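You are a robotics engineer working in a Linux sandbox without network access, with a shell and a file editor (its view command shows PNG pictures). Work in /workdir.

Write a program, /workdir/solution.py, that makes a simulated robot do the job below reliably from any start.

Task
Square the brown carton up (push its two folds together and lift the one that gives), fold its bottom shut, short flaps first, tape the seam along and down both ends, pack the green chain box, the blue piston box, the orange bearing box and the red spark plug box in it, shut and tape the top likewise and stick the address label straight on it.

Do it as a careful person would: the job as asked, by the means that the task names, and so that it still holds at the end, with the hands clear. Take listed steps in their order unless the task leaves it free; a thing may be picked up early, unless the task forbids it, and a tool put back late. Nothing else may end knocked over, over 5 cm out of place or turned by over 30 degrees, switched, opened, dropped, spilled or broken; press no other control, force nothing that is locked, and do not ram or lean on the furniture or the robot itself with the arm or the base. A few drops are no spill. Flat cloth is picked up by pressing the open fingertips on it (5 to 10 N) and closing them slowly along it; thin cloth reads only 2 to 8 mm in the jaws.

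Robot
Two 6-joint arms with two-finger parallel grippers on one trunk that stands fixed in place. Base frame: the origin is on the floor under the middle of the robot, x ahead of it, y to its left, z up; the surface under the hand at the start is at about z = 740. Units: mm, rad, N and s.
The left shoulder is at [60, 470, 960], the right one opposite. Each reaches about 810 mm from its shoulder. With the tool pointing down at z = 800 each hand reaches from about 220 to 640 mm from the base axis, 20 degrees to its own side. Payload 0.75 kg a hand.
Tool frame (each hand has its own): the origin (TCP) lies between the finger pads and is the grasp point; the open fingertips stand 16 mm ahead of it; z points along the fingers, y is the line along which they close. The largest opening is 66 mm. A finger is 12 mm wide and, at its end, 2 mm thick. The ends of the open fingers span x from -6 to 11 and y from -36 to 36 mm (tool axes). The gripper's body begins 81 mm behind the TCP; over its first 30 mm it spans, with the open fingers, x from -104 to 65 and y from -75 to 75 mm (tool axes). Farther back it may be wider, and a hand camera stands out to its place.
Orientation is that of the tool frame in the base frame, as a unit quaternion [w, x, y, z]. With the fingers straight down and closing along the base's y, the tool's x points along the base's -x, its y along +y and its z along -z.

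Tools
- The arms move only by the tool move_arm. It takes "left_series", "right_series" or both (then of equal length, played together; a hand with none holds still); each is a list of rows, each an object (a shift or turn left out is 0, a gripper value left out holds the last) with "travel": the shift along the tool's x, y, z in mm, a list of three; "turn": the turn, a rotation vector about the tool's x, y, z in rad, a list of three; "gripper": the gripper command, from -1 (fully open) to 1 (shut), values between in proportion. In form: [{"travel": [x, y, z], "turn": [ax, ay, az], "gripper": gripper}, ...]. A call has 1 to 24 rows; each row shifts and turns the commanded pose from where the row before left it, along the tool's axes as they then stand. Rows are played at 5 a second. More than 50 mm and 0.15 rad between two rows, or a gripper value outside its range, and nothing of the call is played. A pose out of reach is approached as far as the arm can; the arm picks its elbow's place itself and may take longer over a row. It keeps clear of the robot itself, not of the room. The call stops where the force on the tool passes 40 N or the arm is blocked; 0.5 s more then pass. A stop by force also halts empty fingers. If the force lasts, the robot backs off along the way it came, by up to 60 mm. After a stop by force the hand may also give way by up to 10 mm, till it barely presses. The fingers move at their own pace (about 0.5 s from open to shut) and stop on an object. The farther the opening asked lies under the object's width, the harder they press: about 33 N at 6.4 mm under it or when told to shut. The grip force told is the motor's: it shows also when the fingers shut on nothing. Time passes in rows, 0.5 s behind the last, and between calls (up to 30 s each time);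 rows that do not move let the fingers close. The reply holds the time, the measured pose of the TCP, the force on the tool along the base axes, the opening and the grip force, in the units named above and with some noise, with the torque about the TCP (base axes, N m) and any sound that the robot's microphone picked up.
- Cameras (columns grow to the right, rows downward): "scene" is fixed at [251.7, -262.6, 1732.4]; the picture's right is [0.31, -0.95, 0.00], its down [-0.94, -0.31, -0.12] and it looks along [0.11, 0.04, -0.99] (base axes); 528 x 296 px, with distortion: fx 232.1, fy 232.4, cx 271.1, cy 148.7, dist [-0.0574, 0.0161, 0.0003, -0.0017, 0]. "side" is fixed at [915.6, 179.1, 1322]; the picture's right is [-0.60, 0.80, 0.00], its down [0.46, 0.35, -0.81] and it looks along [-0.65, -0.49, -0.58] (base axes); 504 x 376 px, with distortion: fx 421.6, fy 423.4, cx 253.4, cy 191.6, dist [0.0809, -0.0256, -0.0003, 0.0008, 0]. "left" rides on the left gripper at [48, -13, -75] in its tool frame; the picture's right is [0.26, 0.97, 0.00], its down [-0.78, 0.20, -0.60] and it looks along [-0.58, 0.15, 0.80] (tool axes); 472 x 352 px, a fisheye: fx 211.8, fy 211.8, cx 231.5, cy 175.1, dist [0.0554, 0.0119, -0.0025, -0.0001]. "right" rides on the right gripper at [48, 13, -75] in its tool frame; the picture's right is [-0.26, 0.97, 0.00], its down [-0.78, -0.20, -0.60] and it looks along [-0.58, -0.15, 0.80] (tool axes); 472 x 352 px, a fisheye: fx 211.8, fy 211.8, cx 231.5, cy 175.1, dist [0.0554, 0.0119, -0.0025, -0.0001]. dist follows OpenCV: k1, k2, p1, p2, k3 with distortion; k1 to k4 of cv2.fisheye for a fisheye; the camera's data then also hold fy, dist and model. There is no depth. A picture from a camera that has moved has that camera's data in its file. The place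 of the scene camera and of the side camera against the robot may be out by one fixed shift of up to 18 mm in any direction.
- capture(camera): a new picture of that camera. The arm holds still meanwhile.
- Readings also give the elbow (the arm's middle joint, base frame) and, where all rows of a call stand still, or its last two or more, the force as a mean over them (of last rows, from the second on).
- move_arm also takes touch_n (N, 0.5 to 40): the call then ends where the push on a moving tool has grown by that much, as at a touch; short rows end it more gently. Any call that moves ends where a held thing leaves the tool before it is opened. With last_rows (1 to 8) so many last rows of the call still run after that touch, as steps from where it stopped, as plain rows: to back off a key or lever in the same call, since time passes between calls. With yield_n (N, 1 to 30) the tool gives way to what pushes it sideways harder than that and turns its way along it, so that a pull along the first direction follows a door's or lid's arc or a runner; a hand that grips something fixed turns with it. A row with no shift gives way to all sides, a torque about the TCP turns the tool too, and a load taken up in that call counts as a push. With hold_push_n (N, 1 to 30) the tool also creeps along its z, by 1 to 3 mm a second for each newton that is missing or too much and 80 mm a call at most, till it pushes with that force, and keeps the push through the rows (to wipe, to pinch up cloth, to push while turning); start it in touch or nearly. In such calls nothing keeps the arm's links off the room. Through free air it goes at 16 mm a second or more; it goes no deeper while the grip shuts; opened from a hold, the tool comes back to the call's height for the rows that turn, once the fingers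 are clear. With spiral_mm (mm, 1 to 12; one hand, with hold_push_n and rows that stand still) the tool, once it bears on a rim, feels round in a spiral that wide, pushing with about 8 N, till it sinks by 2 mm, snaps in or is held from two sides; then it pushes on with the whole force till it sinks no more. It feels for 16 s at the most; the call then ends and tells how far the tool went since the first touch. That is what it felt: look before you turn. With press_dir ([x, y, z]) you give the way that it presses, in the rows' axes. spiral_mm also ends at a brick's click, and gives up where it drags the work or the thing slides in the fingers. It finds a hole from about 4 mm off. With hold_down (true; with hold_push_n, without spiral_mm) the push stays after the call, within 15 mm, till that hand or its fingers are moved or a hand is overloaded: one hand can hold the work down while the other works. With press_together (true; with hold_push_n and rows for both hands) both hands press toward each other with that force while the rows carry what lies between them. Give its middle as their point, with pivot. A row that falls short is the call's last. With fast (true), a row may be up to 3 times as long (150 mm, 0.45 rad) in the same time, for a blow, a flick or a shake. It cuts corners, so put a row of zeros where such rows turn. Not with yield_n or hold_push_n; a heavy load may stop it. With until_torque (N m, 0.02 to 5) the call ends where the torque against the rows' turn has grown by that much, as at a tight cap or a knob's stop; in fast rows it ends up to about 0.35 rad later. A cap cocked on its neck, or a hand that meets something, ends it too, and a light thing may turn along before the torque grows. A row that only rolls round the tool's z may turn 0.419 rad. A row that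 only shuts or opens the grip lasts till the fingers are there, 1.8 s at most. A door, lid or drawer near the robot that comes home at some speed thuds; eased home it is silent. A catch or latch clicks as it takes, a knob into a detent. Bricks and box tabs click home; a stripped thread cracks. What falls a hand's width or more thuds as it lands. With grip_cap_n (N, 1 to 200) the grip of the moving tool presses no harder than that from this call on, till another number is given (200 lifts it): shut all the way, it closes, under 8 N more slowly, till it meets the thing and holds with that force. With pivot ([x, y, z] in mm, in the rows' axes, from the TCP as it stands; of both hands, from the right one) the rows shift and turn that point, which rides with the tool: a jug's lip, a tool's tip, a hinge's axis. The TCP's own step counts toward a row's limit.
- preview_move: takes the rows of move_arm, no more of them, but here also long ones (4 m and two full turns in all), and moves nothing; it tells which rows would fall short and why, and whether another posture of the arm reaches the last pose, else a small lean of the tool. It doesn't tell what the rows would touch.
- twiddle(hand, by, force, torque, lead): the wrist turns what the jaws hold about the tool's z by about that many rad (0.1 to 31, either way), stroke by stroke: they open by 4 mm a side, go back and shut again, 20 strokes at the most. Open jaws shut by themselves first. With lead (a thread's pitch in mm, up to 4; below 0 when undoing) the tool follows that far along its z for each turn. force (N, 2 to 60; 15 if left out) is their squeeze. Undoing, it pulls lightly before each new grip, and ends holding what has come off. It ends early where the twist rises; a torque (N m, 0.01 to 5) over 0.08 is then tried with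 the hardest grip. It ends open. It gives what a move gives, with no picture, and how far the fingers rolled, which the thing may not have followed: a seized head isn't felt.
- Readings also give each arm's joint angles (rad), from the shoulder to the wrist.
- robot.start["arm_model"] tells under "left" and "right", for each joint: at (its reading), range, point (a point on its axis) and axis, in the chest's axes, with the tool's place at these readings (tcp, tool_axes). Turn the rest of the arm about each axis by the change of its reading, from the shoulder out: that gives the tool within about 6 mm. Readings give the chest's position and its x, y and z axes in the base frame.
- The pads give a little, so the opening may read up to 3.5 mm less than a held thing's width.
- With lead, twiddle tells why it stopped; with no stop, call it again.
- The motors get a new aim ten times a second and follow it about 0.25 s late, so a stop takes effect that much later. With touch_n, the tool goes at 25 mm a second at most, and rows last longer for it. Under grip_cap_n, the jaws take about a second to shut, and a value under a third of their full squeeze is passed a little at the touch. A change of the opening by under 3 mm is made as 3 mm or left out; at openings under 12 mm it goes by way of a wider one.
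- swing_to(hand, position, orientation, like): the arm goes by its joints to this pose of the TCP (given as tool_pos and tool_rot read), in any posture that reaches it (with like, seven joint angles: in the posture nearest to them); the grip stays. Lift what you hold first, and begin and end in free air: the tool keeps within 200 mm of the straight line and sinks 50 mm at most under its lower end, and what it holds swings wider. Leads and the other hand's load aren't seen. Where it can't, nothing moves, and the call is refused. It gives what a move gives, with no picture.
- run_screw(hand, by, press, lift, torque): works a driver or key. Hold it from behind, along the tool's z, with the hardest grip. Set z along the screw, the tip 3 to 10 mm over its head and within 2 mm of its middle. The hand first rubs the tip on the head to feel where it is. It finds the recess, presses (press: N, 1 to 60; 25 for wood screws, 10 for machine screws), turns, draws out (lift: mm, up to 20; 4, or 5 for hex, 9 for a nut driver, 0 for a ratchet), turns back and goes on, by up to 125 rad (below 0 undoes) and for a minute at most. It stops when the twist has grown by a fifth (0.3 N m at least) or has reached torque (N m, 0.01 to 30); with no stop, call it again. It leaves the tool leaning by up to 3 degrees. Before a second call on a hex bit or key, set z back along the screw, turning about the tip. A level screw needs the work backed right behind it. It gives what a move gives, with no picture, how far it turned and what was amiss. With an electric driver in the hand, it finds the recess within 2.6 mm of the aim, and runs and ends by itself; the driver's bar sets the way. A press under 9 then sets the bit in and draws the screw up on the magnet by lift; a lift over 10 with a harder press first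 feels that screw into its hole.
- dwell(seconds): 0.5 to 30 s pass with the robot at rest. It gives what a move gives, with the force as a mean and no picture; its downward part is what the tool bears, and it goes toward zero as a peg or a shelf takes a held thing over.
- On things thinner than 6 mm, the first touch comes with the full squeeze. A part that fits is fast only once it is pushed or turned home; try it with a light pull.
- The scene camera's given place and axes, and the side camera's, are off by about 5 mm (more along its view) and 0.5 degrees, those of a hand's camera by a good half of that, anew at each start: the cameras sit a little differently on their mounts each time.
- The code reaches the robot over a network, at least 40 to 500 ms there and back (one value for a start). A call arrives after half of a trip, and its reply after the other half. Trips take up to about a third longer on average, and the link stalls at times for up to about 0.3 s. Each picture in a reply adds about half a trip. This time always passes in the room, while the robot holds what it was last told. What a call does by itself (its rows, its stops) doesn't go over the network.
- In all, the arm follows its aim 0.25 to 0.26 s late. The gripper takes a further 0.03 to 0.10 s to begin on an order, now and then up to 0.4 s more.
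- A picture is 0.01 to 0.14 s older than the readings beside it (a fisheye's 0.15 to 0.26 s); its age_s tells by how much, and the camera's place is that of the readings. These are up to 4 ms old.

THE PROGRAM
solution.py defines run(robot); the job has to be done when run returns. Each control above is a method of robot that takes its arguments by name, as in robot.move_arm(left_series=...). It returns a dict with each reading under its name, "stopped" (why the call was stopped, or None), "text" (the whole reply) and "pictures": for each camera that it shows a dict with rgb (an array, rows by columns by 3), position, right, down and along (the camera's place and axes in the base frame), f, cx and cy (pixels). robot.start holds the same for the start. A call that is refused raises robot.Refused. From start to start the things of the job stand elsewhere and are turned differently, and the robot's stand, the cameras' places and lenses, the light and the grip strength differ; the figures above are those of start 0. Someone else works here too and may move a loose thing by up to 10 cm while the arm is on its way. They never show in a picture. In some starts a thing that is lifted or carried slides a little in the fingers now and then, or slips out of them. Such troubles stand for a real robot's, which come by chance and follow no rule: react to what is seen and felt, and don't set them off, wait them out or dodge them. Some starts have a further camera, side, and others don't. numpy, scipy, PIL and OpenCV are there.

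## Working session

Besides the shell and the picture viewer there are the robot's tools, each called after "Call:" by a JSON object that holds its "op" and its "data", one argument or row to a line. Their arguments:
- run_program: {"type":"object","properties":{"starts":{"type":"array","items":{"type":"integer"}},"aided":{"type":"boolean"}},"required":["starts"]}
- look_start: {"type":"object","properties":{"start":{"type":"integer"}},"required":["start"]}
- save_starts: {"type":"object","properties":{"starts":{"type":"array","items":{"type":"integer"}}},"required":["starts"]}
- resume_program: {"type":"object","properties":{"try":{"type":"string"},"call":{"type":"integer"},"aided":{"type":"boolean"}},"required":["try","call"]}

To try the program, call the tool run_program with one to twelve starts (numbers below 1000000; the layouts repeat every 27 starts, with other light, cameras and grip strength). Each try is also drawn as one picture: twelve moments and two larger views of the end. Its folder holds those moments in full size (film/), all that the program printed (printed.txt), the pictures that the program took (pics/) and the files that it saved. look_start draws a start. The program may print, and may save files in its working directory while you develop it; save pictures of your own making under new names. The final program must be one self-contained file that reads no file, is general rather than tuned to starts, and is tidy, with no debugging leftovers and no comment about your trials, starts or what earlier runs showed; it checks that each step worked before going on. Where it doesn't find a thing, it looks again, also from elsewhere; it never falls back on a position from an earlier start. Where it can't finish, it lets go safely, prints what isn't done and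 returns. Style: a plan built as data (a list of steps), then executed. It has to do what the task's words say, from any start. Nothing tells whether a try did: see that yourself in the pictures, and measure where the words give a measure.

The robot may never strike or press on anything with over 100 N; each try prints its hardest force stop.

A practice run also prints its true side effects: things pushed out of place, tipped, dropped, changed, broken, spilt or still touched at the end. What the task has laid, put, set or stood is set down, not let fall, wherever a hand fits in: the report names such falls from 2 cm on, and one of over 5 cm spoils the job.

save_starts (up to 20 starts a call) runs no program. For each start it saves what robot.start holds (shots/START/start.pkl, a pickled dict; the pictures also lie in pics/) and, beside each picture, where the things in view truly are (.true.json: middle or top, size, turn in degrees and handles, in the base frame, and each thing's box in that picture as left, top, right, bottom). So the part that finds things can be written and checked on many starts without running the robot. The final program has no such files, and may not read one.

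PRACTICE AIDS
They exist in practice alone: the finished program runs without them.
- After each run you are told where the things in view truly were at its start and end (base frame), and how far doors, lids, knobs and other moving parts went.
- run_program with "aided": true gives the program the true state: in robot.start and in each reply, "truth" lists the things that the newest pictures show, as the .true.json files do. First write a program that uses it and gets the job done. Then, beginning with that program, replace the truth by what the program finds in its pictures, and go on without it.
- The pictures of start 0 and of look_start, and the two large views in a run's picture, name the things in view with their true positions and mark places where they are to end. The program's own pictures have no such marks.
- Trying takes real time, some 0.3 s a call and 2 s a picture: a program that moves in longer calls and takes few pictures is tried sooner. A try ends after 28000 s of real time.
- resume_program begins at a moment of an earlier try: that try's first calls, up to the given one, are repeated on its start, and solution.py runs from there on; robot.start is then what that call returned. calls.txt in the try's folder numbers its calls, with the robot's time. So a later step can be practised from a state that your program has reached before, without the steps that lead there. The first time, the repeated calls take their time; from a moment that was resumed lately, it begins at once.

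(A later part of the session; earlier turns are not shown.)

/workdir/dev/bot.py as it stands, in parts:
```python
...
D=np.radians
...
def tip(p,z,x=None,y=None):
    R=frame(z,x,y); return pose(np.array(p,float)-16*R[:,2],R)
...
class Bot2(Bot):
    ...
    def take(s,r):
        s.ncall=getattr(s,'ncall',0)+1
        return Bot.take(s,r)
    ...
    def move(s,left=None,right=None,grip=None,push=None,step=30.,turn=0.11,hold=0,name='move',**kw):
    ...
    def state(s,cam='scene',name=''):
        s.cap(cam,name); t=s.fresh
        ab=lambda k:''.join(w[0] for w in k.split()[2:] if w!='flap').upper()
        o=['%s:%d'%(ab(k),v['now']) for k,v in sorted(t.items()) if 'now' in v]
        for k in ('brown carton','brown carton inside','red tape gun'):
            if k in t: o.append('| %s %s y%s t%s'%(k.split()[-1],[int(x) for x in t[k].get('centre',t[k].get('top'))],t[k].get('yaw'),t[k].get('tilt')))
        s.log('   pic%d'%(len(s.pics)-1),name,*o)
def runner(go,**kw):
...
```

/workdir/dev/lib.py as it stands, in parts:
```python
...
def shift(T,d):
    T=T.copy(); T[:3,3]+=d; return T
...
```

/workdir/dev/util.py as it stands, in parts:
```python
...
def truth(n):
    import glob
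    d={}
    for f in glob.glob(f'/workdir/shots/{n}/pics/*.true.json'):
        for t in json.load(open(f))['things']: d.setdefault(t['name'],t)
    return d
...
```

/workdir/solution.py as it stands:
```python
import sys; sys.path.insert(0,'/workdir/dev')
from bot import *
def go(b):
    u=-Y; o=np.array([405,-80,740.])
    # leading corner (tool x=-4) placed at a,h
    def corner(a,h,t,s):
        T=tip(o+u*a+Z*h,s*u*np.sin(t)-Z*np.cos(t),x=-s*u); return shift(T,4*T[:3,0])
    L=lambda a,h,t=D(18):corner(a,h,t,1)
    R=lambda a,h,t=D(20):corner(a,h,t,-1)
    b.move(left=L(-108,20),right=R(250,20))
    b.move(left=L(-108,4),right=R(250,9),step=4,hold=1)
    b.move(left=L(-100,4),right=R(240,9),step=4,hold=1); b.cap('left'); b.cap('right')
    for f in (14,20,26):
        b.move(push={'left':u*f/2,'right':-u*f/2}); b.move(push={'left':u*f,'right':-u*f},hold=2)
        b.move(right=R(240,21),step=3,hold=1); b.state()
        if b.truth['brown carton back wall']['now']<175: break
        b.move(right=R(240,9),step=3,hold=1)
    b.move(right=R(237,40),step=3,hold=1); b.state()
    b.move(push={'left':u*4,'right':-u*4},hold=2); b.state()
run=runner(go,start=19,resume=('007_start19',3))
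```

```bash
cd /workdir; cat dev/lib.py; cat dev/bot.py; cat dev/util.py; cat l
```

```text
import numpy as np, cv2, pickle, os
from scipy.spatial.transform import Rotation as Rot
X,Y,Z=np.eye(3)
SIDE={'right':1,'left':-1}
def unit(v):
    v=np.asarray(v,float); return v/np.linalg.norm(v)
def rot(axis,a): return Rot.from_rotvec(unit(axis)*a).as_matrix()
def rv(R): return Rot.from_matrix(R).as_rotvec()
def quat(R):
    x,y,z,w=Rot.from_matrix(R).as_quat(); return [float(w),float(x),float(y),float(z)]
def unquat(q): return Rot.from_quat([q[1],q[2],q[3],q[0]]).as_matrix()
def pose(p,R=np.eye(3)):
    T=np.eye(4); T[:3,:3]=R; T[:3,3]=p; return T
def inv(T): return pose(-T[:3,:3].T@T[:3,3],T[:3,:3].T)
def frame(z,x=None,y=None):
    z=unit(z)
    if x is None: x=np.cross(y,z)
    x=np.asarray(x,float); x=unit(x-z*(x@z))
    return np.column_stack([x,np.cross(z,x),z])
def shift(T,d):
    T=T.copy(); T[:3,3]+=d; return T
def between(A,B,t): return pose(A[:3,3]*(1-t)+B[:3,3]*t, A[:3,:3]@Rot.from_rotvec(rv(A[:3,:3].T@B[:3,:3])*t).as_matrix())
def rx(a): c,s=np.cos(a),np.sin(a); return np.array([[1,0,0],[0,c,-s],[0,s,c]])
def ry(a): c,s=np.cos(a),np.sin(a); return np.array([[c,0,s],[0,1,0],[-s,0,c]])
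def rz(a): c,s=np.cos(a),np.sin(a); return np.array([[c,-s,0],[s,c,0],[0,0,1]])
LO=np.array([-3.054,-1.815,0.035,-3.054,-1.8326,-3.054]); HI=np.array([3.054,1.2217,3.1067,3.054,2.199,3.054])
FLANGE=np.array([[0,0,1.],[0,1,0],[-1,0,0]])
def chain(hand,q):
    s=SIDE[hand]; S=np.array([60,-470*s,960.])
    R1=rz(s*q[0]); R2=R1@ry(q[1]); E=S+R2@[60,0,300.]
    R3=R2@ry(q[2]-np.pi/2); W=E+R3@[300.,0,0]
    R4=R3@rx(s*q[3]); R5=R4@ry(q[4]); R6=R5@rx(s*q[5])
    T=pose(W+R6@[200.,0,0],R6@FLANGE)
    axes=[s*Z,R1[:,1],R1[:,1],s*R3[:,0],R4[:,1],s*R5[:,0]]
    return T,[S,S,E,W,W,W],axes
def fk(hand,q): return chain(hand,q)[0]
def jac(hand,q):
    T,pts,axes=chain(hand,q)
    return np.array([np.r_[np.cross(a,T[:3,3]-p),a] for p,a in zip(pts,axes)]).T
def ik(hand,T):
    s=SIDE[hand]; w=T[:3,3]-200*T[:3,2]-[60,-470*s,960.]
    a=np.arctan2(w[1],w[0]); r=np.hypot(w[0],w[1]); d=np.linalg.norm(w); L=np.hypot(60,300)
    if d>=L+300: return []
    up=np.arctan2(w[2],r)+np.arccos(np.clip((L*L+d*d-9e4)/(2*L*d),-1,1))
    fo=np.arctan2(w[2],r)-np.arccos(np.clip((9e4+d*d-L*L)/(600*d),-1,1))
    q2=np.arctan2(300,60)-up; q3=np.pi/2-q2-fo
    M=(rz(a)@ry(-fo)).T@T[:3,:3]@FLANGE.T
    out=[]
    for sg in (1,-1):
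        b=sg*np.arccos(np.clip(M[0,0],-1,1))
        q=np.array([s*a,q2,q3,s*np.arctan2(sg*M[1,0],-sg*M[2,0]),b,s*np.arctan2(sg*M[0,1],sg*M[0,2])])
        if np.all(q>=LO) and np.all(q<=HI): out.append(q)
    return out
def camT(hand):
    s=SIDE[hand]
    C=np.column_stack([[-0.2588*s,0.9659,0],[-0.7755,-0.2078*s,-0.5962],[-0.5759,-0.1543*s,0.8028]])
    return pose([48,13*s,-75.],Rot.from_matrix(C).as_matrix())
def lookpose(hand,campos,target,up):
    a=unit(np.array(target,float)-campos); d=-np.array(up,float); d=unit(d-a*(d@a))
    return pose(campos,np.column_stack([np.cross(d,a),d,a]))@inv(camT(hand))
class Cam:
    def __init__(s,p,T=None):
        s.rgb=p.get('rgb'); s.fish=p.get('model')=='fisheye'
        s.T=pose(p['position'],Rot.from_matrix(np.column_stack([p['right'],p['down'],p['along']])).as_matrix()) if T is None else T
        s.f=np.array([p['f'],p.get('fy',p['f'])]); s.c=np.array([p['cx'],p['cy']]); s.k=np.array(p['dist'],float)
    def proj(s,P,T=None):
        T=s.T if T is None else T
        Q=(np.asarray(P,float)-T[:3,3])@T[:3,:3]; k=s.k
        if s.fish:
            r=np.hypot(Q[...,0],Q[...,1])+1e-9; t=np.arctan2(r,Q[...,2]); t2=t*t
            d=t*(1+t2*(k[0]+t2*(k[1]+t2*(k[2]+t2*k[3]))))/r
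            return Q[...,:2]*d[...,None]*s.f+s.c
        x=Q[...,0]/Q[...,2]; y=Q[...,1]/Q[...,2]; r2=x*x+y*y; g=1+r2*(k[0]+r2*(k[1]+r2*k[4]))
        return np.stack([x*g+2*k[2]*x*y+k[3]*(r2+2*x*x),y*g+k[2]*(r2+2*y*y)+2*k[3]*x*y],-1)*s.f+s.c
    def rays(s,uv):
        m=(np.asarray(uv,float)-s.c)/s.f; k=s.k
        if s.fish:
            d=np.hypot(m[...,0],m[...,1])+1e-9; t=d.copy()
            for _ in range(12):
                t2=t*t; t=d/(1+t2*(k[0]+t2*(k[1]+t2*(k[2]+t2*k[3]))))
            Q=np.concatenate([m*(np.sin(t)/d)[...,None],np.cos(t)[...,None]],-1)
        else:
            x,y=m[...,0],m[...,1]
            for _ in range(12):
                r2=x*x+y*y; g=1+r2*(k[0]+r2*(k[1]+r2*k[4]))
                x,y=(m[...,0]-2*k[2]*x*y-k[3]*(r2+2*x*x))/g,(m[...,1]-k[2]*(r2+2*y*y)-2*k[3]*x*y)/g
            Q=np.stack([x,y,np.ones_like(x)],-1); Q/=np.linalg.norm(Q,axis=-1,keepdims=True)
        return Q@s.T[:3,:3].T
    def at(s,uv,z):
        d=s.rays(uv); return s.T[:3,3]+d*((z-s.T[2,3])/d[...,2])[...,None]
    def ortho(s,x0,x1,y0,y1,z,res=1.):
        xs=np.arange(x1,x0,-res); ys=np.arange(y1,y0,-res)
        P=np.stack(np.broadcast_arrays(xs[:,None],ys[None,:],float(z)),-1)
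        uv=s.proj(P).astype(np.float32)
        return cv2.remap(s.rgb,uv[...,0],uv[...,1],cv2.INTER_CUBIC)
class Bot:
    def __init__(s,robot):
        s.robot=robot; s.T={}; s.q={}; s.F={}; s.M={}; s.w={}; s.gf={}; s.hist=[]; s.pics=[]; s.truth={}
        s.logf=open('log.txt','w')
        s.take(robot.start); s.cmd={h:s.T[h].copy() for h in SIDE}
    def log(s,*a):
        print(*[np.round(x,2) if isinstance(x,(np.ndarray,float)) else x for x in a],file=s.logf,flush=True)
    def take(s,r):
        s.r=r
        if 'left_tool_pos' in r:
            s.clock=r['clock']
            for h in SIDE:
                s.T[h]=pose(r[h+'_tool_pos'],unquat(r[h+'_tool_rot'])); s.q[h]=np.delete(np.array(r[h+'_joint angles']),2)
                s.F[h]=np.array(r.get(h+'_mean force',r[h+'_wrist_force'])); s.M[h]=np.array(r[h+'_ft_torque']); s.w[h]=r[h+'_grip_width']; s.gf[h]=r[h+'_finger_force']
        if r.get('truth'):
            t=r['truth']; t=t['things'] if isinstance(t,dict) else t
            s.truth.update({x['name']:x for x in t}); s.fresh={x['name']:x for x in t}
        return r
    def note(s,what,hands):
        r=s.r; extra=[l for l in r['text'].split('\n') if not any(k in l for k in ['_tool_','_wrist_force','_ft_torque','_grip_width','_finger_force','_joint angles','_elbow','chest ','clock','joints allow','_mean force'])]
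        s.log('%.1f'%s.clock,what,*extra)
        for h in hands:
            s.log('    ',h,s.T[h][:3,3],'err',s.T[h][:3,3]-s.cmd[h][:3,3],'rot',np.degrees(rv(s.T[h][:3,:3]@s.cmd[h][:3,:3].T)).round(1),'F',s.F[h],'w',s.w[h],s.gf[h])
            s.hist.append((h,what,s.cmd[h].copy(),s.T[h].copy(),s.q[h].copy(),s.F[h].copy(),s.M[h].copy(),r['stopped']))
    def swing(s,h,T,like=None):
        kw={} if like is None else dict(like=np.insert(like,2,0).tolist())
        s.take(s.robot.swing_to(hand=h,position=T[:3,3].tolist(),orientation=quat(T[:3,:3]),**kw))
        s.cmd[h]=T.copy(); s.note('swing',[h])
    def move(s,left=None,right=None,grip=None,step=40.,turn=0.14,hold=0,**kw):
        ways={h:(w if isinstance(w,list) else [w]) for h,w in (('left',left),('right',right)) if w is not None}
        grip=grip or {}
        for h in grip: ways.setdefault(h,[s.cmd[h]]*max([1]+[len(w) for w in ways.values()]))
        seq={h:[s.cmd[h]] for h in ways}
        for k in range(len(next(iter(ways.values())))):
            A={h:seq[h][-1] for h in ways}
            n=max(max(np.linalg.norm(ways[h][k][:3,3]-A[h][:3,3])/step,np.linalg.norm(rv(A[h][:3,:3].T@ways[h][k][:3,:3]))/turn) for h in ways)
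            n=max(1,int(np.ceil(n-1e-6)))
            for h in ways: seq[h]+=[between(A[h],ways[h][k],(i+1)/n) for i in range(n)]
        for h in ways: seq[h]+=[seq[h][-1]]*hold
        N=len(seq[h])-1
        for i in range(0,N,24):
            j=min(N,i+24); args={}
            for h in ways:
                rows=[]
                for k in range(i,j):
                    D=inv(seq[h][k])@seq[h][k+1]; row=dict(travel=D[:3,3].round(4).tolist(),turn=rv(D[:3,:3]).round(6).tolist())
                    if h in grip: row['gripper']=float(grip[h])
                    rows.append(row)
                args[h+'_series']=rows
            off={h:s.cmd[h]@inv(s.T[h]) for h in ways}
            r=s.take(s.robot.move_arm(**args,**kw))
            for h in ways: s.cmd[h]=seq[h][j]
            s.note('move',list(ways))
            if r['stopped']:
                s.log('STOPPED',r['stopped'])
                for h in ways: s.cmd[h]=off[h]@s.T[h]
                break
        return r
    def goto(s,n=2,**kw):
        s.move(**kw)
        for _ in range(n):
            s.move(**{h:pose(s.cmd[h][:3,3]+kw[h][:3,3]-s.T[h][:3,3],kw[h][:3,:3]@s.T[h][:3,:3].T@s.cmd[h][:3,:3]) for h in SIDE if h in kw})
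    def grip(s,h,g,**kw): return s.move(grip={h:g},hold=1,**kw)
    def cap(s,c,name=''):
        r=s.take(s.robot.capture(camera=c)); p=r['pictures'][c]
        s.pics.append(dict(cam=c,name=name,pic=p,T={h:s.T[h].copy() for h in SIDE},q=dict(s.q),w=dict(s.w),truth=getattr(s,'fresh',None),clock=s.clock))
        return Cam(p)
    def state(s):
        t=s.fresh
        s.log('  TRUTH',*['%s:%s'%(k[13:].replace(' flap','').replace(' ','_'),v['now']) for k,v in sorted(t.items()) if 'now' in v])
        for k in ('brown carton','brown carton inside','red tape gun','address label'):
            if k in t: s.log('     ',k,{a:b for a,b in t[k].items() if a not in ('name','box')})
    def dump(s): pickle.dump(dict(hist=s.hist,pics=s.pics),open('dump.pkl','wb'))
from vis import *
D=np.radians
import time; T0=time.time()
FRICTION=np.array([5.0,11.5,10.0,4.0,2.5,5.0])/1000
GIVE=np.array([13.0,4.0,3.7,12.0,4.5,12.0])/1000
def sag(hand,q):
    T,pts,ax=chain(hand,q)
    lift=lambda j,V: np.cross(ax[j],V)[2]/1e6
    up,fore,tool=pts[2]-pts[1],pts[3]-pts[2],100*T[:3,2]-12*T[:3,0]
    return np.array([0,lift(1,44*up+44*fore+33*tool),lift(2,30*fore+30*tool),lift(3,70*tool),lift(4,56*tool),lift(5,60*tool)])
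def tip(p,z,x=None,y=None):
    R=frame(z,x,y); return pose(np.array(p,float)-16*R[:,2],R)
class Unreachable(Exception): pass
class Bot2(Bot):
    def __init__(s,robot,start=None,resume=None):
        s.offs={h:np.zeros(6) for h in SIDE}
        if start is not None:
            C=pickle.load(open('/workdir/dev/cal.pkl','rb')); s.offs={h:C[start,h][:6] for h in SIDE}
        Bot.__init__(s,robot)
        s.sign={h:np.zeros(6) for h in SIDE}; s.aim={h:s.q[h]+s.offs[h] for h in SIDE}; s.push={h:np.zeros(3) for h in SIDE}
        s.qc={h:s.q[h].copy() for h in SIDE}; s.states=[]; s.ncall=0; s.rec=[]
        if resume:
            st=[x for x in pickle.load(open('/workdir/runs/%s/dump.pkl'%resume[0],'rb'))['states'] if x['n']<=resume[1]][-1]
            for k in ('cmd','sign','aim','push','qc','truth','mem'): setattr(s,k,st[k])
            s.ncall=resume[1]
        else: s.mem={}
    def take(s,r):
        s.ncall=getattr(s,'ncall',0)+1
        return Bot.take(s,r)
    def keep(s):
        import copy
        s.states.append(copy.deepcopy(dict(n=s.ncall,**{k:getattr(s,k) for k in ('cmd','sign','aim','push','qc','truth','mem')})))
    def dump(s): pickle.dump(dict(hist=s.hist,pics=s.pics,states=s.states,rec=s.rec),open('dump.pkl','wb'))
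    def at(s,h): return fk(h,s.q[h]+s.offs[h])
    def goal(s,h): return fk(h,s.aim[h])
    def solve(s,h,T,near):
        S=ik(h,T)
        if not S: raise Unreachable('%s %s'%(h,T[:3,3].round()))
        return min(S,key=lambda q:np.abs(q-near).max())
    def order(s,h,q,sign,push):
        r=q-s.offs[h]
        return r+sag(h,r)+FRICTION*sign+GIVE*(jac(h,r)[:3].T@push)/1000
    def report(s,what,hands):
        r=s.r; extra=[l for l in r['text'].split('\n') if not any(k in l for k in ['_tool_','_wrist_force','_ft_torque','_grip_width','_finger_force','_joint angles','_elbow','chest ','clock','joints allow','_mean force','stops so far'])]
        o=[]
        for h in hands:
            A=s.at(h); o.append('%s tip %s e%s F%s w%.1f'%(h[0].upper(),(A[:3,3]+16*A[:3,2]).round().astype(int),(A[:3,3]-s.goal(h)[:3,3]).round().astype(int),s.F[h].round().astype(int),s.w[h]))
            s.rec.append((h,what,s.qc[h].copy(),s.q[h].copy(),s.sign[h].copy(),s.push[h].copy(),s.F[h].copy(),s.M[h].copy(),s.ncall))
        s.log('#%d %.0fs/%.0f'%(s.ncall,s.clock,time.time()-T0),what,*o,*extra); s.keep()
    def swing(s,h,T,near=None):
        S=ik(h,T)
        if not S: raise Unreachable('%s %s'%(h,T[:3,3].round()))
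        q=min(S,key=lambda q:abs(q[3])) if near is None else s.solve(h,T,near)
        s.sign[h]=np.sign(q-s.aim[h]); s.push[h]=np.zeros(3); qc=s.order(h,q,s.sign[h],s.push[h]); C=fk(h,qc)
        s.take(s.robot.swing_to(hand=h,position=C[:3,3].tolist(),orientation=quat(C[:3,:3]),like=np.insert(qc,2,0).tolist()))
        s.cmd[h]=C; s.aim[h]=q; s.qc[h]=qc; s.report('swing',[h])
    def move(s,left=None,right=None,grip=None,push=None,step=30.,turn=0.11,hold=0,name='move',**kw):
        ways={h:(w if isinstance(w,list) else [w]) for h,w in (('left',left),('right',right)) if w is not None}
        grip=grip or {}; push=push or {}
        for h in list(grip)+list(push): ways.setdefault(h,[s.goal(h)]*max([1]+[len(w) for w in ways.values()]))
        seq={h:[s.goal(h)] for h in ways}
        for k in range(len(next(iter(ways.values())))):
            A={h:seq[h][-1] for h in ways}
            n=max(max(np.linalg.norm(ways[h][k][:3,3]-A[h][:3,3])/step,np.linalg.norm(rv(A[h][:3,:3].T@ways[h][k][:3,:3]))/turn) for h in ways)
            n=max(1,int(np.ceil(n-1e-6)))
            for h in ways: seq[h]+=[between(A[h],ways[h][k],(i+1)/n) for i in range(n)]
        P={}
        for h in ways:
            q=s.aim[h]; sg=s.sign[h]; P[h]=[(q,sg,s.qc[h],s.cmd[h])]; s.push[h]=np.array(push.get(h,s.push[h]),float)
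            for T in seq[h][1:]+[seq[h][-1]]*hold:
                q2=s.solve(h,T,q); sg=np.clip(sg+(q2-q)/0.002,-1,1); q=q2; qc=s.order(h,q,sg,s.push[h]); P[h].append((q,sg,qc,fk(h,qc)))
        N=len(P[h])-1
        for i in range(0,N,24):
            j=min(N,i+24); args={}
            for h in ways:
                rows=[]
                for k in range(i,j):
                    d=inv(P[h][k][3])@P[h][k+1][3]; row=dict(travel=d[:3,3].round(4).tolist(),turn=rv(d[:3,:3]).round(6).tolist())
                    if h in grip: row['gripper']=float(grip[h])
                    rows.append(row)
                args[h+'_series']=rows
            r=s.take(s.robot.move_arm(**args,**kw))
            for h in ways: s.aim[h],s.sign[h],s.qc[h],s.cmd[h]=P[h][j]
            s.report(name,list(ways))
            if r['stopped']: raise RuntimeError('stopped')
        return r
    def by(s,h,d,**kw): return s.move(**{h:shift(s.goal(h),d)},**kw)
    def state(s,cam='scene',name=''):
        s.cap(cam,name); t=s.fresh
        ab=lambda k:''.join(w[0] for w in k.split()[2:] if w!='flap').upper()
        o=['%s:%d'%(ab(k),v['now']) for k,v in sorted(t.items()) if 'now' in v]
        for k in ('brown carton','brown carton inside','red tape gun'):
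            if k in t: o.append('| %s %s y%s t%s'%(k.split()[-1],[int(x) for x in t[k].get('centre',t[k].get('top'))],t[k].get('yaw'),t[k].get('tilt')))
        s.log('   pic%d'%(len(s.pics)-1),name,*o)
def runner(go,**kw):
    def run(robot):
        import traceback
        b=Bot2(robot,**kw)
        try: go(b)
        except Exception: b.log(traceback.format_exc()[-600:])
        b.dump()
    return run
import pickle, json, numpy as np, cv2
from PIL import Image
def load(n): return pickle.load(open(f'/workdir/shots/{n}/start.pkl','rb'))
def truth(n):
    import glob
    d={}
    for f in glob.glob(f'/workdir/shots/{n}/pics/*.true.json'):
        for t in json.load(open(f))['things']: d.setdefault(t['name'],t)
    return d
def save(name,img,s=1):
    if s!=1: img=cv2.resize(img,None,fx=s,fy=s,interpolation=cv2.INTER_CUBIC)
    Image.fromarray(img).save('/workdir/v/'+name+'.png')
def grid(imgs,cols):
    h=max(i.shape[0] for i in imgs); w=max(i.shape[1] for i in imgs)
    rows=(len(imgs)+cols-1)//cols
    G=np.zeros((rows*h,cols*w,3),np.uint8)
    for k,i in enumerate(imgs):
        G[k//cols*h:k//cols*h+i.shape[0],k%cols*w:k%cols*w+i.shape[1]]=i
    return G
import glob,sys
def last(): return sorted(glob.glob('/workdir/runs/*'))[-1]
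def dump(run=None): return pickle.load(open((run or last())+'/dump.pkl','rb'))
def show(name='a',cols=3,s=1,sel=None,run=None,cam=None,crop=None):
    P=dump(run)['pics']; idx=[i for i in (range(len(P)) if sel is None else sel) if cam is None or P[i]['cam'] in cam]
    ims=[]
    for i in idx:
        im=P[i]['pic']['rgb'].copy()
        if crop: im=im[crop[1]:crop[3],crop[0]:crop[2]].copy()
        if s!=1: im=cv2.resize(im,None,fx=s,fy=s,interpolation=cv2.INTER_CUBIC if s>1 else cv2.INTER_AREA)
        cv2.putText(im,'%d %s'%(i,P[i]['name']),(3,14),0,0.5,(255,255,0),1); ims.append(im)
    save(name,grid(ims,cols))cat: l: No such file or directory
```

View /workdir/start0/pics/000_side.png

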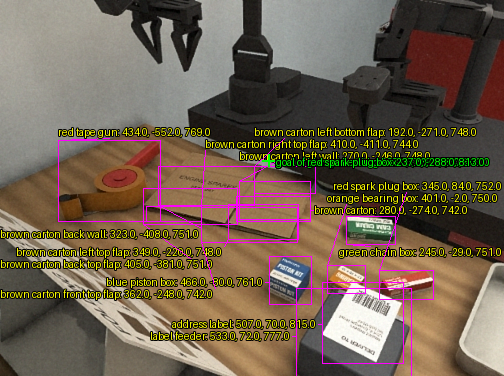

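```bash
cd /workdir; cat dev/l; cat dev/vis.py; cat dev/truecam.py; cat dev/cal.py; ls v runs/011_start19 runs/011_start19/*; python3 -c "
import sys; sys.path.insert(0,'dev')
from util import *
for k,v in truth(19).items(): print({a:b for a,b in v.items() if a!='box'})
"
```

```text
#!/bin/bash
d=${2:-$(ls -d /workdir/runs/* | tail -1)}; echo $d; tail -n ${1:-60} $d/log.txt | cut -c1-220; date +%T
from lib import *
def lab(rgb,blur=0.7):
    im=cv2.cvtColor(rgb.astype(np.float32)/255,cv2.COLOR_RGB2Lab)
    return cv2.GaussianBlur(im,(0,0),blur)
def sample(im,uv):
    uv=np.asarray(uv,np.float32); sh=uv.shape[:-1]; n=int(np.prod(sh)); m=-(-n//512)*512
    f=np.zeros((m,2),np.float32); f[:n]=uv.reshape(-1,2)
    o=cv2.remap(im,f.reshape(-1,512,2),None,cv2.INTER_LINEAR,borderMode=cv2.BORDER_CONSTANT)
    return o.reshape(m,-1)[:n].reshape(sh+im.shape[2:])
def box_edges(T,size,eye):
    s=np.asarray(size,float)/2; e=(eye-T[:3,3])@T[:3,:3]; out=[]
    for a in range(3):
        b,c=(a+1)%3,(a+2)%3
        for i in (-1,1):
            for j in (-1,1):
                if i*e[b]>s[b] or j*e[c]>s[c]:
                    p=np.zeros((2,3)); p[:,a]=[-s[a],s[a]]; p[:,b]=i*s[b]; p[:,c]=j*s[c]; out.append(p@T[:3,:3].T+T[:3,3])
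    return out
def dots(segs,step):
    P=[];D=[]
    for a,b in segs:
        L=np.linalg.norm(b-a); n=max(1,int(L/step)); t=(np.arange(n)+.5)/n
        P.append(a+(b-a)*t[:,None]); D.append(np.tile((b-a)/L,(n,1)))
    return np.concatenate(P),np.concatenate(D)
def normals(cam,P,D,T=None):
    uv=cam.proj(P,T); t=cam.proj(P+D,T)-uv; t/=np.linalg.norm(t,axis=-1,keepdims=True)+1e-9
    return uv,np.stack([-t[...,1],t[...,0]],-1)
def draw(cam,segs,T=None,col=(0,255,255),im=None,s=1):
    im=cv2.resize(cam.rgb,None,fx=s,fy=s,interpolation=cv2.INTER_CUBIC) if im is None else im
    for a,b in segs:
        uv=(cam.proj(np.linspace(a,b,12),T)+.5)*s-.5
        cv2.polylines(im,[(uv*16).clip(-1e5,1e5).astype(np.int32)],False,col,1,cv2.LINE_AA,4)
    return im
from util import *; from vis import *
from scipy.optimize import least_squares
np.set_printoptions(suppress=True,precision=2,linewidth=200)
def scene_edges(tr,eye,carton=True):
    S=[]
    for k,t in tr.items():
        if k.endswith(' box'): S+=box_edges(pose(t['centre'],rz(np.radians(t['yaw']))),t['size'],eye)
        if k=='address label': S+=box_edges(pose(t['centre'],rz(np.radians(t['yaw']))),[76,114,0.01],eye)
        if k=='brown carton' and carton:
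            T=pose(t['centre'],rz(np.radians(t['yaw'])))
            for a,b in [((-100,120,4),(240,120,8)),((-100,-120,4),(240,-120,8)),((-100,-120,4),(-100,120,4)),((240,-120,8),(240,120,8)),((40,50,9),(40,120,9)),((40,-50,9),(40,-120,9))]:
                S.append(np.array([a,b],float)@T[:3,:3].T+T[:3,3])
    return S
def truecam(pic,tr,carton=True):
    c=Cam(pic); L=lab(c.rgb); S=scene_edges(tr,c.T[:3,3],carton); P,D=dots(S,5)
    dark=cv2.dilate(((L[...,0]<25)&(np.hypot(L[...,1],L[...,2])<8)).astype(np.uint8),np.ones((5,5)))
    ok=(1-dark).astype(np.float32); ok[:2]=0; ok[-2:]=0; ok[:,:2]=0; ok[:,-2:]=0
    G=np.dstack([cv2.Sobel(L,-1,1,0,ksize=1),cv2.Sobel(L,-1,0,1,ksize=1)])*ok[...,None]/2
    def T(x): return c.T@pose(x[:3]*200,Rot.from_rotvec(x[3:]).as_matrix())
    def resp(uv,n):
        gx=sample(G[...,:3].copy(),uv); gy=sample(G[...,3:].copy(),uv)
        g=np.linalg.norm(gx*n[...,:1]+gy*n[...,1:],axis=-1); return g/(g+4)
    best=(-1,None)
    g=np.radians(np.arange(-6,6.1,0.6)); 
    for rzv in np.radians(np.arange(-5,5.1,1.25)):
        for a in g:
            xs=[np.array([0,0,0,a,b,rzv]) for b in g]
            un=[normals(c,P[::2],D[::2],T(x)) for x in xs]
            sc=resp(np.array([u[0] for u in un]),np.array([u[1] for u in un])).sum(1); k=sc.argmax()
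            if sc[k]>best[0]: best=(sc[k],xs[k])
    x=best[1]
    for r in (6,5,4,3,2,2):
        uv,n=normals(c,P,D,T(x)); o=np.arange(-r,r+.1,.25)
        R=resp(uv[:,None]+n[:,None]*o[None,:,None],n[:,None]); R=R/(1-R)*np.exp(-o**2/(2*r*r)); k=R.argmax(1); w=R.max(1); w=np.clip(w,0,1.5)*((k>0)&(k<len(o)-1))
        tg=uv+n*o[k][:,None]
        s=least_squares(lambda x:np.r_[((c.proj(P,T(x))-tg)*n).sum(1)*w,x[:3]*10],x,loss='cauchy',f_scale=0.7); x=s.x
    return T(x),S,(w>0.5).sum(),np.median(np.abs(s.fun[:-3][w>0.5]))
if __name__=='__main__':
  out={};ims=[]
  for run in ['../runs/006_start19','../runs/006_start5']:
    tr={}
    for p in dump(run)['pics']: tr.update(p['truth'])
    for i,p in enumerate(dump(run)['pics']):
        Tc,S,n,e=truecam(p['pic'],tr); c=Cam(p['pic'])
        h=p['cam']; Tt=Tc@inv(inv(p['T'][h])@c.T); D=inv(p['T'][h])@Tt
        out[run,i]=(h,p['q'][h],p['T'][h],Tt,n,e)
        if i%4==0:
            print(h,p['q'][h],'dpos',(Tt[:3,3]-p['T'][h][:3,3]).round(1),'drot tool',np.degrees(rv(D[:3,:3])).round(1),n,e.round(2))
        if i%15==0: ims.append(draw(c,S,Tc,im=draw(c,S,col=(255,0,255))))
  pickle.dump(out,open('truecam.pkl','wb')); save('a',grid(ims,3))
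from util import *; from vis import *
from scipy.optimize import least_squares
O=pickle.load(open('truecam.pkl','rb')); C={}
for run in ['../runs/006_start19','../runs/006_start5']:
  for hand in SIDE:
    E=[v for (r,i),v in O.items() if r==run and v[0]==hand and v[4]>300]
    def err(A,B): return np.r_[A[:3,3]-B[:3,3],250*rv(A[:3,:3]@B[:3,:3].T)]/2.5
    def res(x):
        r=[err(T@inv(fk(h,q))@fk(h,q+x[:6])@pose(x[6:9],Rot.from_rotvec(x[9:12]).as_matrix()),Tt) for h,q,T,Tt,_,_ in E]
        return np.r_[np.ravel(r),x[:6]/0.04,x[6:9]/2,x[9:]/0.005]
    x=least_squares(res,np.zeros(12),loss='soft_l1').x; C[int(run.split('start')[1]),hand]=x; print(np.degrees(x[:6]).round(1),x[6:9].round(1),np.degrees(x[9:]).round(1))
pickle.dump(C,open('cal.pkl','wb'))
runs/011_start19/calls.txt
runs/011_start19/dump.pkl
runs/011_start19/film.png
runs/011_start19/log.txt
runs/011_start19/printed.txt
runs/011_start19/solution.py

runs/011_start19:
calls.txt
dump.pkl
film
film.png
log.txt
pics
printed.txt
solution.py

runs/011_start19/film:
00_0s.png
01_6s.png
02_12s.png
03_12s.png
04_18s.png
05_21s.png
06_27s.png
07_28s.png
08_31s.png
09_31s.png
10_34s.png
11_34s.png

runs/011_start19/pics:
009_left.json
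009_left.png
010_right.json
010_right.png
015_scene.json
015_scene.png
021_scene.json
021_scene.png
023_scene.json
023_scene.png
025_scene.json
025_scene.png

v:
a.png
b.png
s0.png
scenes.png
truth.txt
{'name': 'brown carton', 'centre': [405.0, -80.0, 742.0], 'size': [200.0, 101.0, 4.0], 'yaw': -90.0, 'tilt': 0, 'foot_top_z': [740.0, 743.0]}
{'name': 'green chain box', 'centre': [299.0, 87.0, 751.0], 'size': [90.0, 50.0, 22.0], 'yaw': -84.0, 'tilt': 0, 'foot_top_z': [740.0, 762.0]}
{'name': 'brown carton inside', 'top': [360.0, -80.0, 813.0], 'size': [188.0, 128.0], 'yaw': -90.0}
{'name': 'blue piston box', 'centre': [319.0, 219.0, 761.0], 'size': [54.0, 54.0, 42.0], 'yaw': 156.0, 'tilt': 0, 'foot_top_z': [740.0, 782.0]}
{'name': 'orange bearing box', 'centre': [482.0, 279.0, 750.0], 'size': [46.0, 46.0, 20.0], 'yaw': -90.0, 'tilt': 0, 'foot_top_z': [740.0, 760.0]}
{'name': 'red spark plug box', 'centre': [361.0, 304.0, 752.0], 'size': [85.0, 24.0, 24.0], 'yaw': 171.0, 'tilt': 0, 'foot_top_z': [740.0, 764.0]}
{'name': 'address label', 'centre': [550.0, 220.0, 815.0], 'size': [76.0, 114.0, 0.0], 'yaw': -90.0, 'tilt': 0, 'foot_top_z': [814.0, 816.0]}
{'name': 'brown carton left bottom flap', 'centre': [323.0, -50.0, 748.0], 'handles': [[295.0, -72.0, 749.0]], 'moves': 'turns', 'axis': [0.0, -1.0, 0.03], 'pivot': [358.0, -50.0, 748.0], 'now': 0.0, 'shut_open': [90.0, 0.0]}
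{'name': 'brown carton front bottom flap', 'centre': [319.0, -80.0, 742.0], 'handles': [[291.0, -48.0, 742.0]], 'moves': 'turns', 'axis': [0.0, 1.0, 0.0], 'pivot': [354.0, -80.0, 742.0], 'now': 0.0, 'shut_open': [90.0, 0.0]}
{'name': 'brown carton left wall', 'centre': [405.0, -50.0, 748.0], 'moves': 'turns', 'axis': [-1.0, 0.0, 0.0], 'pivot': [405.0, -120.0, 749.0], 'now': 2.0, 'shut_open': [90.0, 0.0]}
{'name': 'brown carton back bottom flap', 'centre': [319.0, -220.0, 751.0], 'handles': [[291.0, -252.0, 751.0]], 'moves': 'turns', 'axis': [0.0, -1.0, 0.0], 'pivot': [354.0, -220.0, 751.0], 'now': 0.0, 'shut_open': [90.0, 0.0]}
{'name': 'brown carton left top flap', 'centre': [487.0, -50.0, 748.0], 'handles': [[515.0, -50.0, 748.0]], 'moves': 'turns', 'axis': [0.0, 1.0, -0.03], 'pivot': [452.0, -50.0, 748.0], 'now': 0.0, 'shut_open': [90.0, 0.0]}
{'name': 'brown carton back wall', 'centre': [405.0, -220.0, 751.0], 'moves': 'turns', 'axis': [-1.0, 0.0, 0.0], 'pivot': [405.0, -320.0, 749.0], 'now': 178.0, 'shut_open': [90.0, 0.0]}
{'name': 'brown carton front top flap', 'centre': [491.0, -80.0, 742.0], 'handles': [[519.0, -80.0, 742.0]], 'moves': 'turns', 'axis': [0.0, -1.0, 0.0], 'pivot': [456.0, -80.0, 742.0], 'now': 0.0, 'shut_open': [90.0, 0.0]}
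{'name': 'brown carton back top flap', 'centre': [491.0, -220.0, 751.0], 'handles': [[519.0, -220.0, 751.0]], 'moves': 'turns', 'axis': [0.0, 1.0, 0.0], 'pivot': [456.0, -220.0, 751.0], 'now': 0.0, 'shut_open': [90.0, 0.0]}
{'name': 'label feeder', 'centre': [576.0, 220.0, 777.0], 'size': [120.0, 118.0, 75.0], 'yaw': -90.0, 'tilt': 0, 'foot_top_z': [740.0, 815.0]}
```

View /workdir/runs/011_start19/film/11_34s.png

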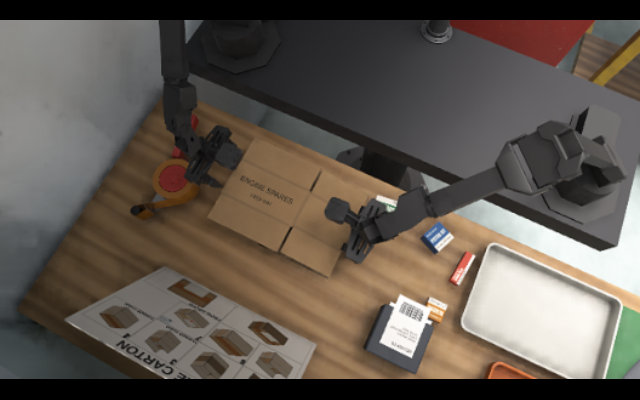

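```bash
cd /workdir; dev/l 40; cat runs/007_start19/solution.py; head -5 runs/007_start19/log.txt; cat runs/011_start19/printed.txt | head -30; python3 -c "
import sys; sys.path.insert(0,'dev')
from util import *
for n in range(27):
    t=truth(n); f=lambda k:(str([int(x) for x in t[k]['centre'][:2]])+'%d'%t[k]['yaw']) if k in t else '-'
    print(n,*[f(k) for k in ['brown carton','red tape gun','green chain box','blue piston box','orange bearing box','red spark plug box','address label']])
"
```

```text
/workdir/runs/011_start19
#4 10s/7 move L tip [404  30 759] e[-1 -2  1] F[-8 10  2] w66.0 R tip [ 402 -336  755] e[-3 -2 -3] F[-3 -2  2] w66.0
#5 12s/8 move L tip [406  29 745] e[ 0 -3  2] F[-6  7  4] w66.0 R tip [ 401 -335  746] e[-4 -1 -2] F[-5 -1  5] w66.0
#6 14s/10 move L tip [406  23 744] e[1 0 1] F[-9 11  4] w66.0 R tip [ 407 -322  747] e[2 1 0] F[-7 -2  4] w66.0
#9 17s/15 move L tip [404  22 744] e[-1 -2  1] F[-6 14  4] w66.0 R tip [ 407 -322  747] e[2 2 0] F[-6 -8  4] w66.0
#10 18s/17 move L tip [404  22 744] e[-1 -1  1] F[-6 21  2] w66.0 R tip [ 406 -321  747] e[1 3 0] F[ -6 -15   3] w66.0
#11 20s/19 move R tip [ 408 -321  760] e[3 3 1] F[  3 -12  -7] w66.0
   pic2  BW:178 FB:0 LB:0 LT:0 LW:2 RB:0 RT:0 RW:2 | carton [404, -79, 746] y-90.0 t2 | inside [360, -77, 817] y-90.0 tNone | gun [439, -456, 769] y10.0 t0
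#13 23s/23 move R tip [ 407 -320  747] e[ 2  3 -1] F[ -7 -13   5] w66.0
#14 24s/24 move L tip [404  23 743] e[-1 -1  0] F[-4 15  4] w66.0 R tip [ 407 -320  747] e[ 2  3 -1] F[ -8 -11   5] w66.0
#15 26s/26 move L tip [403  22 743] e[-2 -2  0] F[ 4 14  2] w66.0 R tip [ 407 -320  747] e[ 2  3 -1] F[ -5 -19   5] w66.0
#16 28s/28 move R tip [ 409 -320  762] e[3 4 2] F[  5 -17  -7] w66.0
   pic3  BW:172 FB:0 LB:0 LT:0 LW:7 RB:0 RT:0 RW:7 | carton [404, -79, 742] y-90.0 t0 | inside [359, -79, 814] y-90.0 tNone | gun [439, -456, 769] y10.0 t0
#18 31s/33 move R tip [ 407 -317  781] e[2 4 3] F[ -2 -18  -4] w66.0
   pic4  BT:0 BW:163 FB:0 LB:0 LT:0 LW:16 RB:0 RT:0 RW:16 | carton [402, -80, 742] y-90.0 t0 | inside [358, -80, 813] y-90.0 tNone
#20 33s/36 move L tip [402  21 743] e[-3 -3  0] F[ 8 -5  2] w66.0 R tip [ 408 -318  783] e[3 3 4] F[ 6 -2 -5] w66.0
   pic5  BT:0 BW:167 FB:0 LB:0 LT:0 LW:12 RB:0 RT:0 RW:12 | carton [403, -80, 745] y-90.0 t2 | inside [358, -78, 816] y-90.0 tNone
21:51:10
import sys; sys.path.insert(0,'/workdir/dev')
from bot import *
def go(b):
    c=b.truth['brown carton']; yaw=D(c['yaw']); u=np.array([np.cos(yaw),np.sin(yaw),0]); v=np.cross(Z,u); o=np.array(c['centre']); o[2]=740
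    L=lambda a,h,t=D(45):tip(o+u*a+Z*h,u*np.sin(t)-Z*np.cos(t),x=-u)
    R=lambda a,h,t=D(20):tip(o+u*a+Z*h,-u*np.sin(t)-Z*np.cos(t),x=u)
    b.swing('left',L(-115,120)); b.swing('right',R(255,120))
    b.move(left=L(-115,20),right=R(255,20),hold=1)
    for z in (10,5,0,-5):
        b.move(left=L(-115,z),right=R(255,z),hold=2)
    b.cap('left'); b.cap('right')
    b.move(left=L(-104,0),right=R(244,1),step=3,hold=2)
    b.state()
    for a in (240,236,232):
        b.move(right=R(a,1),step=3,hold=2)
    b.state()
    for th in (10,20,40,60,90):
        b.move(right=R(100+140*np.cos(D(th)),140*np.sin(D(th))-6),step=6,hold=2); b.state()
    b.cap('side')
    b.by('right',u*70,step=8); b.state(); b.take(b.robot.dwell(seconds=10)); b.state()
run=runner(go,start=19)
#1 3s swing L tip [406  35 861] e[1 0 1] F[ 1 -1  4] w66.0
#2 6s swing R tip [ 405 -335  860] e[0 0 0] F[10  2 -3] w66.0
#3 8s move L tip [407  35 760] e[2 0 0] F[-8  6  5] w66.0 R tip [ 403 -338  757] e[-2 -3 -3] F[3 2 3] w66.0
#4 10s move L tip [407  35 750] e[2 0 0] F[-7  6  5] w66.0 R tip [ 402 -338  746] e[-3 -3 -4] F[0 1 4] w66.0
#5 11s move L tip [408  34 747] e[ 3 -1  2] F[-8  7  7] w66.0 R tip [ 402 -338  743] e[-3 -3 -2] F[-5 -2 10] w64.5
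0 [280, -274]-72 [434, -552]16 [245, -29]-61 [466, -80]96 [401, -2]-92 [345, 84]143 [507, 70]-85
1 [442, -186]-87 [399, -571]5 [339, -14]-162 [274, 125]50 [533, -33]68 [384, 149]16 [504, 108]-80
2 [409, -61]-75 - [248, 106]-104 [352, 106]114 [366, 209]121 [285, 255]-58 [481, 237]-98
3 [539, -138]-88 - [390, 91]84 [445, 259]11 [556, 40]-14 [515, 151]22 [633, 219]-64
4 [347, -107]1 - [344, 140]165 [469, 92]14 [475, 178]-49 [280, 237]172 [594, 176]-82
5 [363, -151]-62 - [531, -23]-50 [347, 45]-44 [417, 179]-52 [260, 146]-18 [515, 170]-102
6 - - [287, 0]91 [419, 93]97 [573, -6]-157 [480, 19]-170 [551, 175]-90
7 [353, -1]-95 - [433, 190]147 [555, 126]178 [551, -33]180 [296, 289]-4 [571, 251]-86
8 [455, -80]-90 - [367, 149]87 [483, 237]4 [543, 110]151 [355, 273]38 [600, 220]-90
9 [315, -96]-75 - [273, 279]-160 [323, 126]-42 [402, 276]36 [497, 21]75 [506, 246]-106
10 [476, -172]-59 - [421, 34]19 [419, 136]33 [416, 222]-107 [576, 35]40 [570, 171]-76
11 - - [350, 39]82 [454, 126]172 [538, 65]-113 [370, 215]50 [611, 227]-88
12 - [466, -514]3 [323, 81]140 [467, 42]113 [603, 45]59 [365, 210]167 [572, 182]-95
13 [347, -207]-85 - [271, 79]-117 [479, -33]-19 [372, 72]60 [246, -31]-23 [551, 91]-65
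14 [349, -76]-77 - [253, 126]-119 [385, 136]-104 [500, 59]-179 [354, 226]163 [562, 207]-81
15 [373, -144]-78 - [323, 51]172 [452, 30]-86 [259, 130]-138 [334, 199]105 [566, 131]-122
16 [318, -179]-86 - [281, 119]-61 [428, 38]37 [525, -60]25 [384, 124]167 [518, 182]-89
17 [349, -74]-92 - [335, 183]-88 [240, 221]134 [467, 89]59 [412, 222]71 [543, 214]-84
18 [371, -188]-87 - [332, 32]-159 [459, 20]-36 [537, -125]163 [389, 140]-74 [509, 147]-83
19 [405, -80]-90 - [299, 87]-84 [319, 219]156 [482, 279]-90 [361, 304]171 [550, 220]-90
20 [525, -177]-94 - [430, 156]2 [492, 70]114 [518, 161]171 [372, 45]121 [654, 87]-63
21 - [489, -506]10 [401, 41]91 [482, 100]-101 [505, 195]14 [324, 232]-60 [600, 170]-90
22 [532, -206]-93 [485, -519]-9 [348, 48]160 [324, -121]-46 [466, 146]2 [289, 149]94 [604, 87]-101
23 [482, -108]-80 - [316, 71]-82 [523, 81]95 [447, 225]-146 [367, 221]-100 [600, 170]-90
24 [352, -146]-78 - [399, 67]143 [547, -77]-26 [309, 189]-138 [251, 56]164 [529, 187]-90
25 [448, -173]-91 [375, -517]10 [268, -5]-74 [414, -1]178 [369, 115]-4 [241, 91]169 [546, 88]-112
26 [409, -66]-95 - [253, 127]101 [457, 97]-11 [370, 108]-134 [354, 262]-1 [537, 254]-119
```

```bash
cd /workdir; cat > solution.py <<'E'
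import sys; sys.path.insert(0,'/workdir/dev')
from bot import *
def go(b):
    u=-Y; o=np.array([405,-80,740.])
    def corner(a,h,t,s):
        T=tip(o+u*a+Z*h,s*u*np.sin(t)-Z*np.cos(t),x=-s*u); return shift(T,4*T[:3,0])
    L=lambda a,h,t=D(18):corner(a,h,t,1)
    R=lambda a,h,t=D(20):corner(a,h,t,-1)
    arc=lambda th:R(100+140*np.cos(D(th)),140*np.sin(D(th))-4)
    b.move(right=[arc(22),arc(30),arc(40)],push={'left':u*12,'right':-u*12},step=8,hold=1); b.state()
    b.move(right=[arc(50),arc(60)],left=[L(-100,5,D(32)),L(-100,6,D(45))],push={'left':u*5,'right':-u*5},step=8,hold=1); b.state()
    b.move(right=[arc(75),arc(90)],step=8,hold=1); b.state()
    b.move(push={'left':u*0,'right':u*0},hold=1); b.state()
    b.move(right=R(170,130),step=8); b.state(); b.take(b.robot.dwell(seconds=5)); b.state('side')
    b.move(left=L(-104,35,D(65)),step=8,hold=1)
    for th in (95,105,115):
        b.move(right=[R(110,125),R(100+140*np.cos(D(th)),125,D(35))],step=10,hold=1); b.state()
        b.move(right=R(160,125),step=15); b.state()
    b.state('side')
run=runner(go,start=19,resume=('011_start19',18))
E
```

```text
(no output)
```

Call:
{"op": "resume_program", "data": {
  "try": "011_start19",
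  "call": 18,
  "aided": true
}}

```text
start 19: the program ran to its end; ended at 78 s after 26 calls; force stops 0; side effects: none; picture: runs/012_start19/film.png
truly, at the start (base frame, mm): brown carton middle [405.0, -80.0, 742.0], turned -90.0 degrees; green chain box middle [299.0, 87.0, 751.0], turned -84.0 degrees; brown carton inside top [360.0, -80.0, 813.0], turned -90.0 degrees; blue piston box middle [319.0, 219.0, 761.0], turned 156.0 degrees; orange bearing box middle [482.0, 279.0, 750.0], turned -90.0 degrees; red spark plug box middle [361.0, 304.0, 752.0], turned 171.0 degrees; address label middle [550.0, 220.0, 815.0], turned -90.0 degrees; brown carton left bottom flap middle [323.0, -50.0, 748.0], turned to 0.0 degrees (shut 90.0, open 0.0); brown carton front bottom flap middle [319.0, -80.0, 742.0], turned to 0.0 degrees (shut 90.0, open 0.0); brown carton left wall middle [405.0, -50.0, 748.0], turned to 2.0 degrees (shut 90.0, open 0.0); brown carton back bottom flap middle [319.0, -220.0, 751.0], turned to 0.0 degrees (shut 90.0, open 0.0); brown carton left top flap middle [487.0, -50.0, 748.0], turned to 0.0 degrees (shut 90.0, open 0.0); brown carton back wall middle [405.0, -220.0, 751.0], turned to 178.0 degrees (shut 90.0, open 0.0); brown carton front top flap middle [491.0, -80.0, 742.0], turned to 0.0 degrees (shut 90.0, open 0.0); brown carton back top flap middle [491.0, -220.0, 751.0], turned to 0.0 degrees (shut 90.0, open 0.0); label feeder middle [576.0, 220.0, 777.0], turned -90.0 degrees
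truly, at the end (base frame, mm): brown carton middle [405.0, -80.0, 742.0], turned -91.0 degrees; green chain box middle [299.0, 87.0, 751.0], turned -84.0 degrees; brown carton inside top [360.0, -80.0, 813.0], turned -91.0 degrees; blue piston box middle [319.0, 219.0, 761.0], turned 156.0 degrees; orange bearing box middle [482.0, 279.0, 750.0], turned -90.0 degrees; red spark plug box middle [361.0, 304.0, 752.0], turned 171.0 degrees; address label middle [550.0, 220.0, 815.0], turned -90.0 degrees; brown carton left wall middle [406.0, -31.0, 792.0], turned to 42.4 degrees (shut 90.0, open 0.0); brown carton back wall middle [403.0, -184.0, 840.0], turned to 137.6 degrees (shut 90.0, open 0.0); brown carton right wall middle [402.0, -233.0, 790.0], turned to 42.4 degrees (shut 90.0, open 0.0); brown carton left bottom flap middle [323.0, -29.0, 792.0], turned to 0.0 degrees (shut 90.0, open 0.0); brown carton left top flap middle [488.0, -32.0, 792.0], turned to 0.0 degrees (shut 90.0, open 0.0); brown carton back bottom flap middle [316.0, -182.0, 840.0], turned to 0.0 degrees (shut 90.0, open 0.0); brown carton back top flap middle [489.0, -185.0, 840.0], turned to 0.0 degrees (shut 90.0, open 0.0); brown carton right bottom flap middle [319.0, -232.0, 789.0], turned to 0.0 degrees (shut 90.0, open 0.0); brown carton right top flap middle [484.0, -235.0, 789.0], turned to -0.0 degrees (shut 90.0, open 0.0)
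truly, parts that move: brown carton left bottom flap turns from 90 (shut) to 0 (open) degrees: 0 at the start, 0 to 0 on the way, 0 at the end; brown carton front bottom flap turns from 90 (shut) to 0 (open) degrees: 0 at the start, 0 to 1 on the way, 0.9 at the end; brown carton left wall turns from 90 (shut) to 0 (open) degrees: 2 at the start, 2 to 93.9 on the way, 42.4 at the end; brown carton back bottom flap turns from 90 (shut) to 0 (open) degrees: 0 at the start, 0 to 0 on the way, 0 at the end; brown carton left top flap turns from 90 (shut) to 0 (open) degrees: 0 at the start, 0 to 0 on the way, 0 at the end; brown carton back wall turns from 90 (shut) to 0 (open) degrees: 178 at the start, 86.1 to 178 on the way, 137.6 at the end; brown carton front top flap turns from 90 (shut) to 0 (open) degrees: 0 at the start, 0 to 0 on the way, 0 at the end; brown carton back top flap turns from 90 (shut) to 0 (open) degrees: 0 at the start, 0 to 0 on the way, 0 at the end
```

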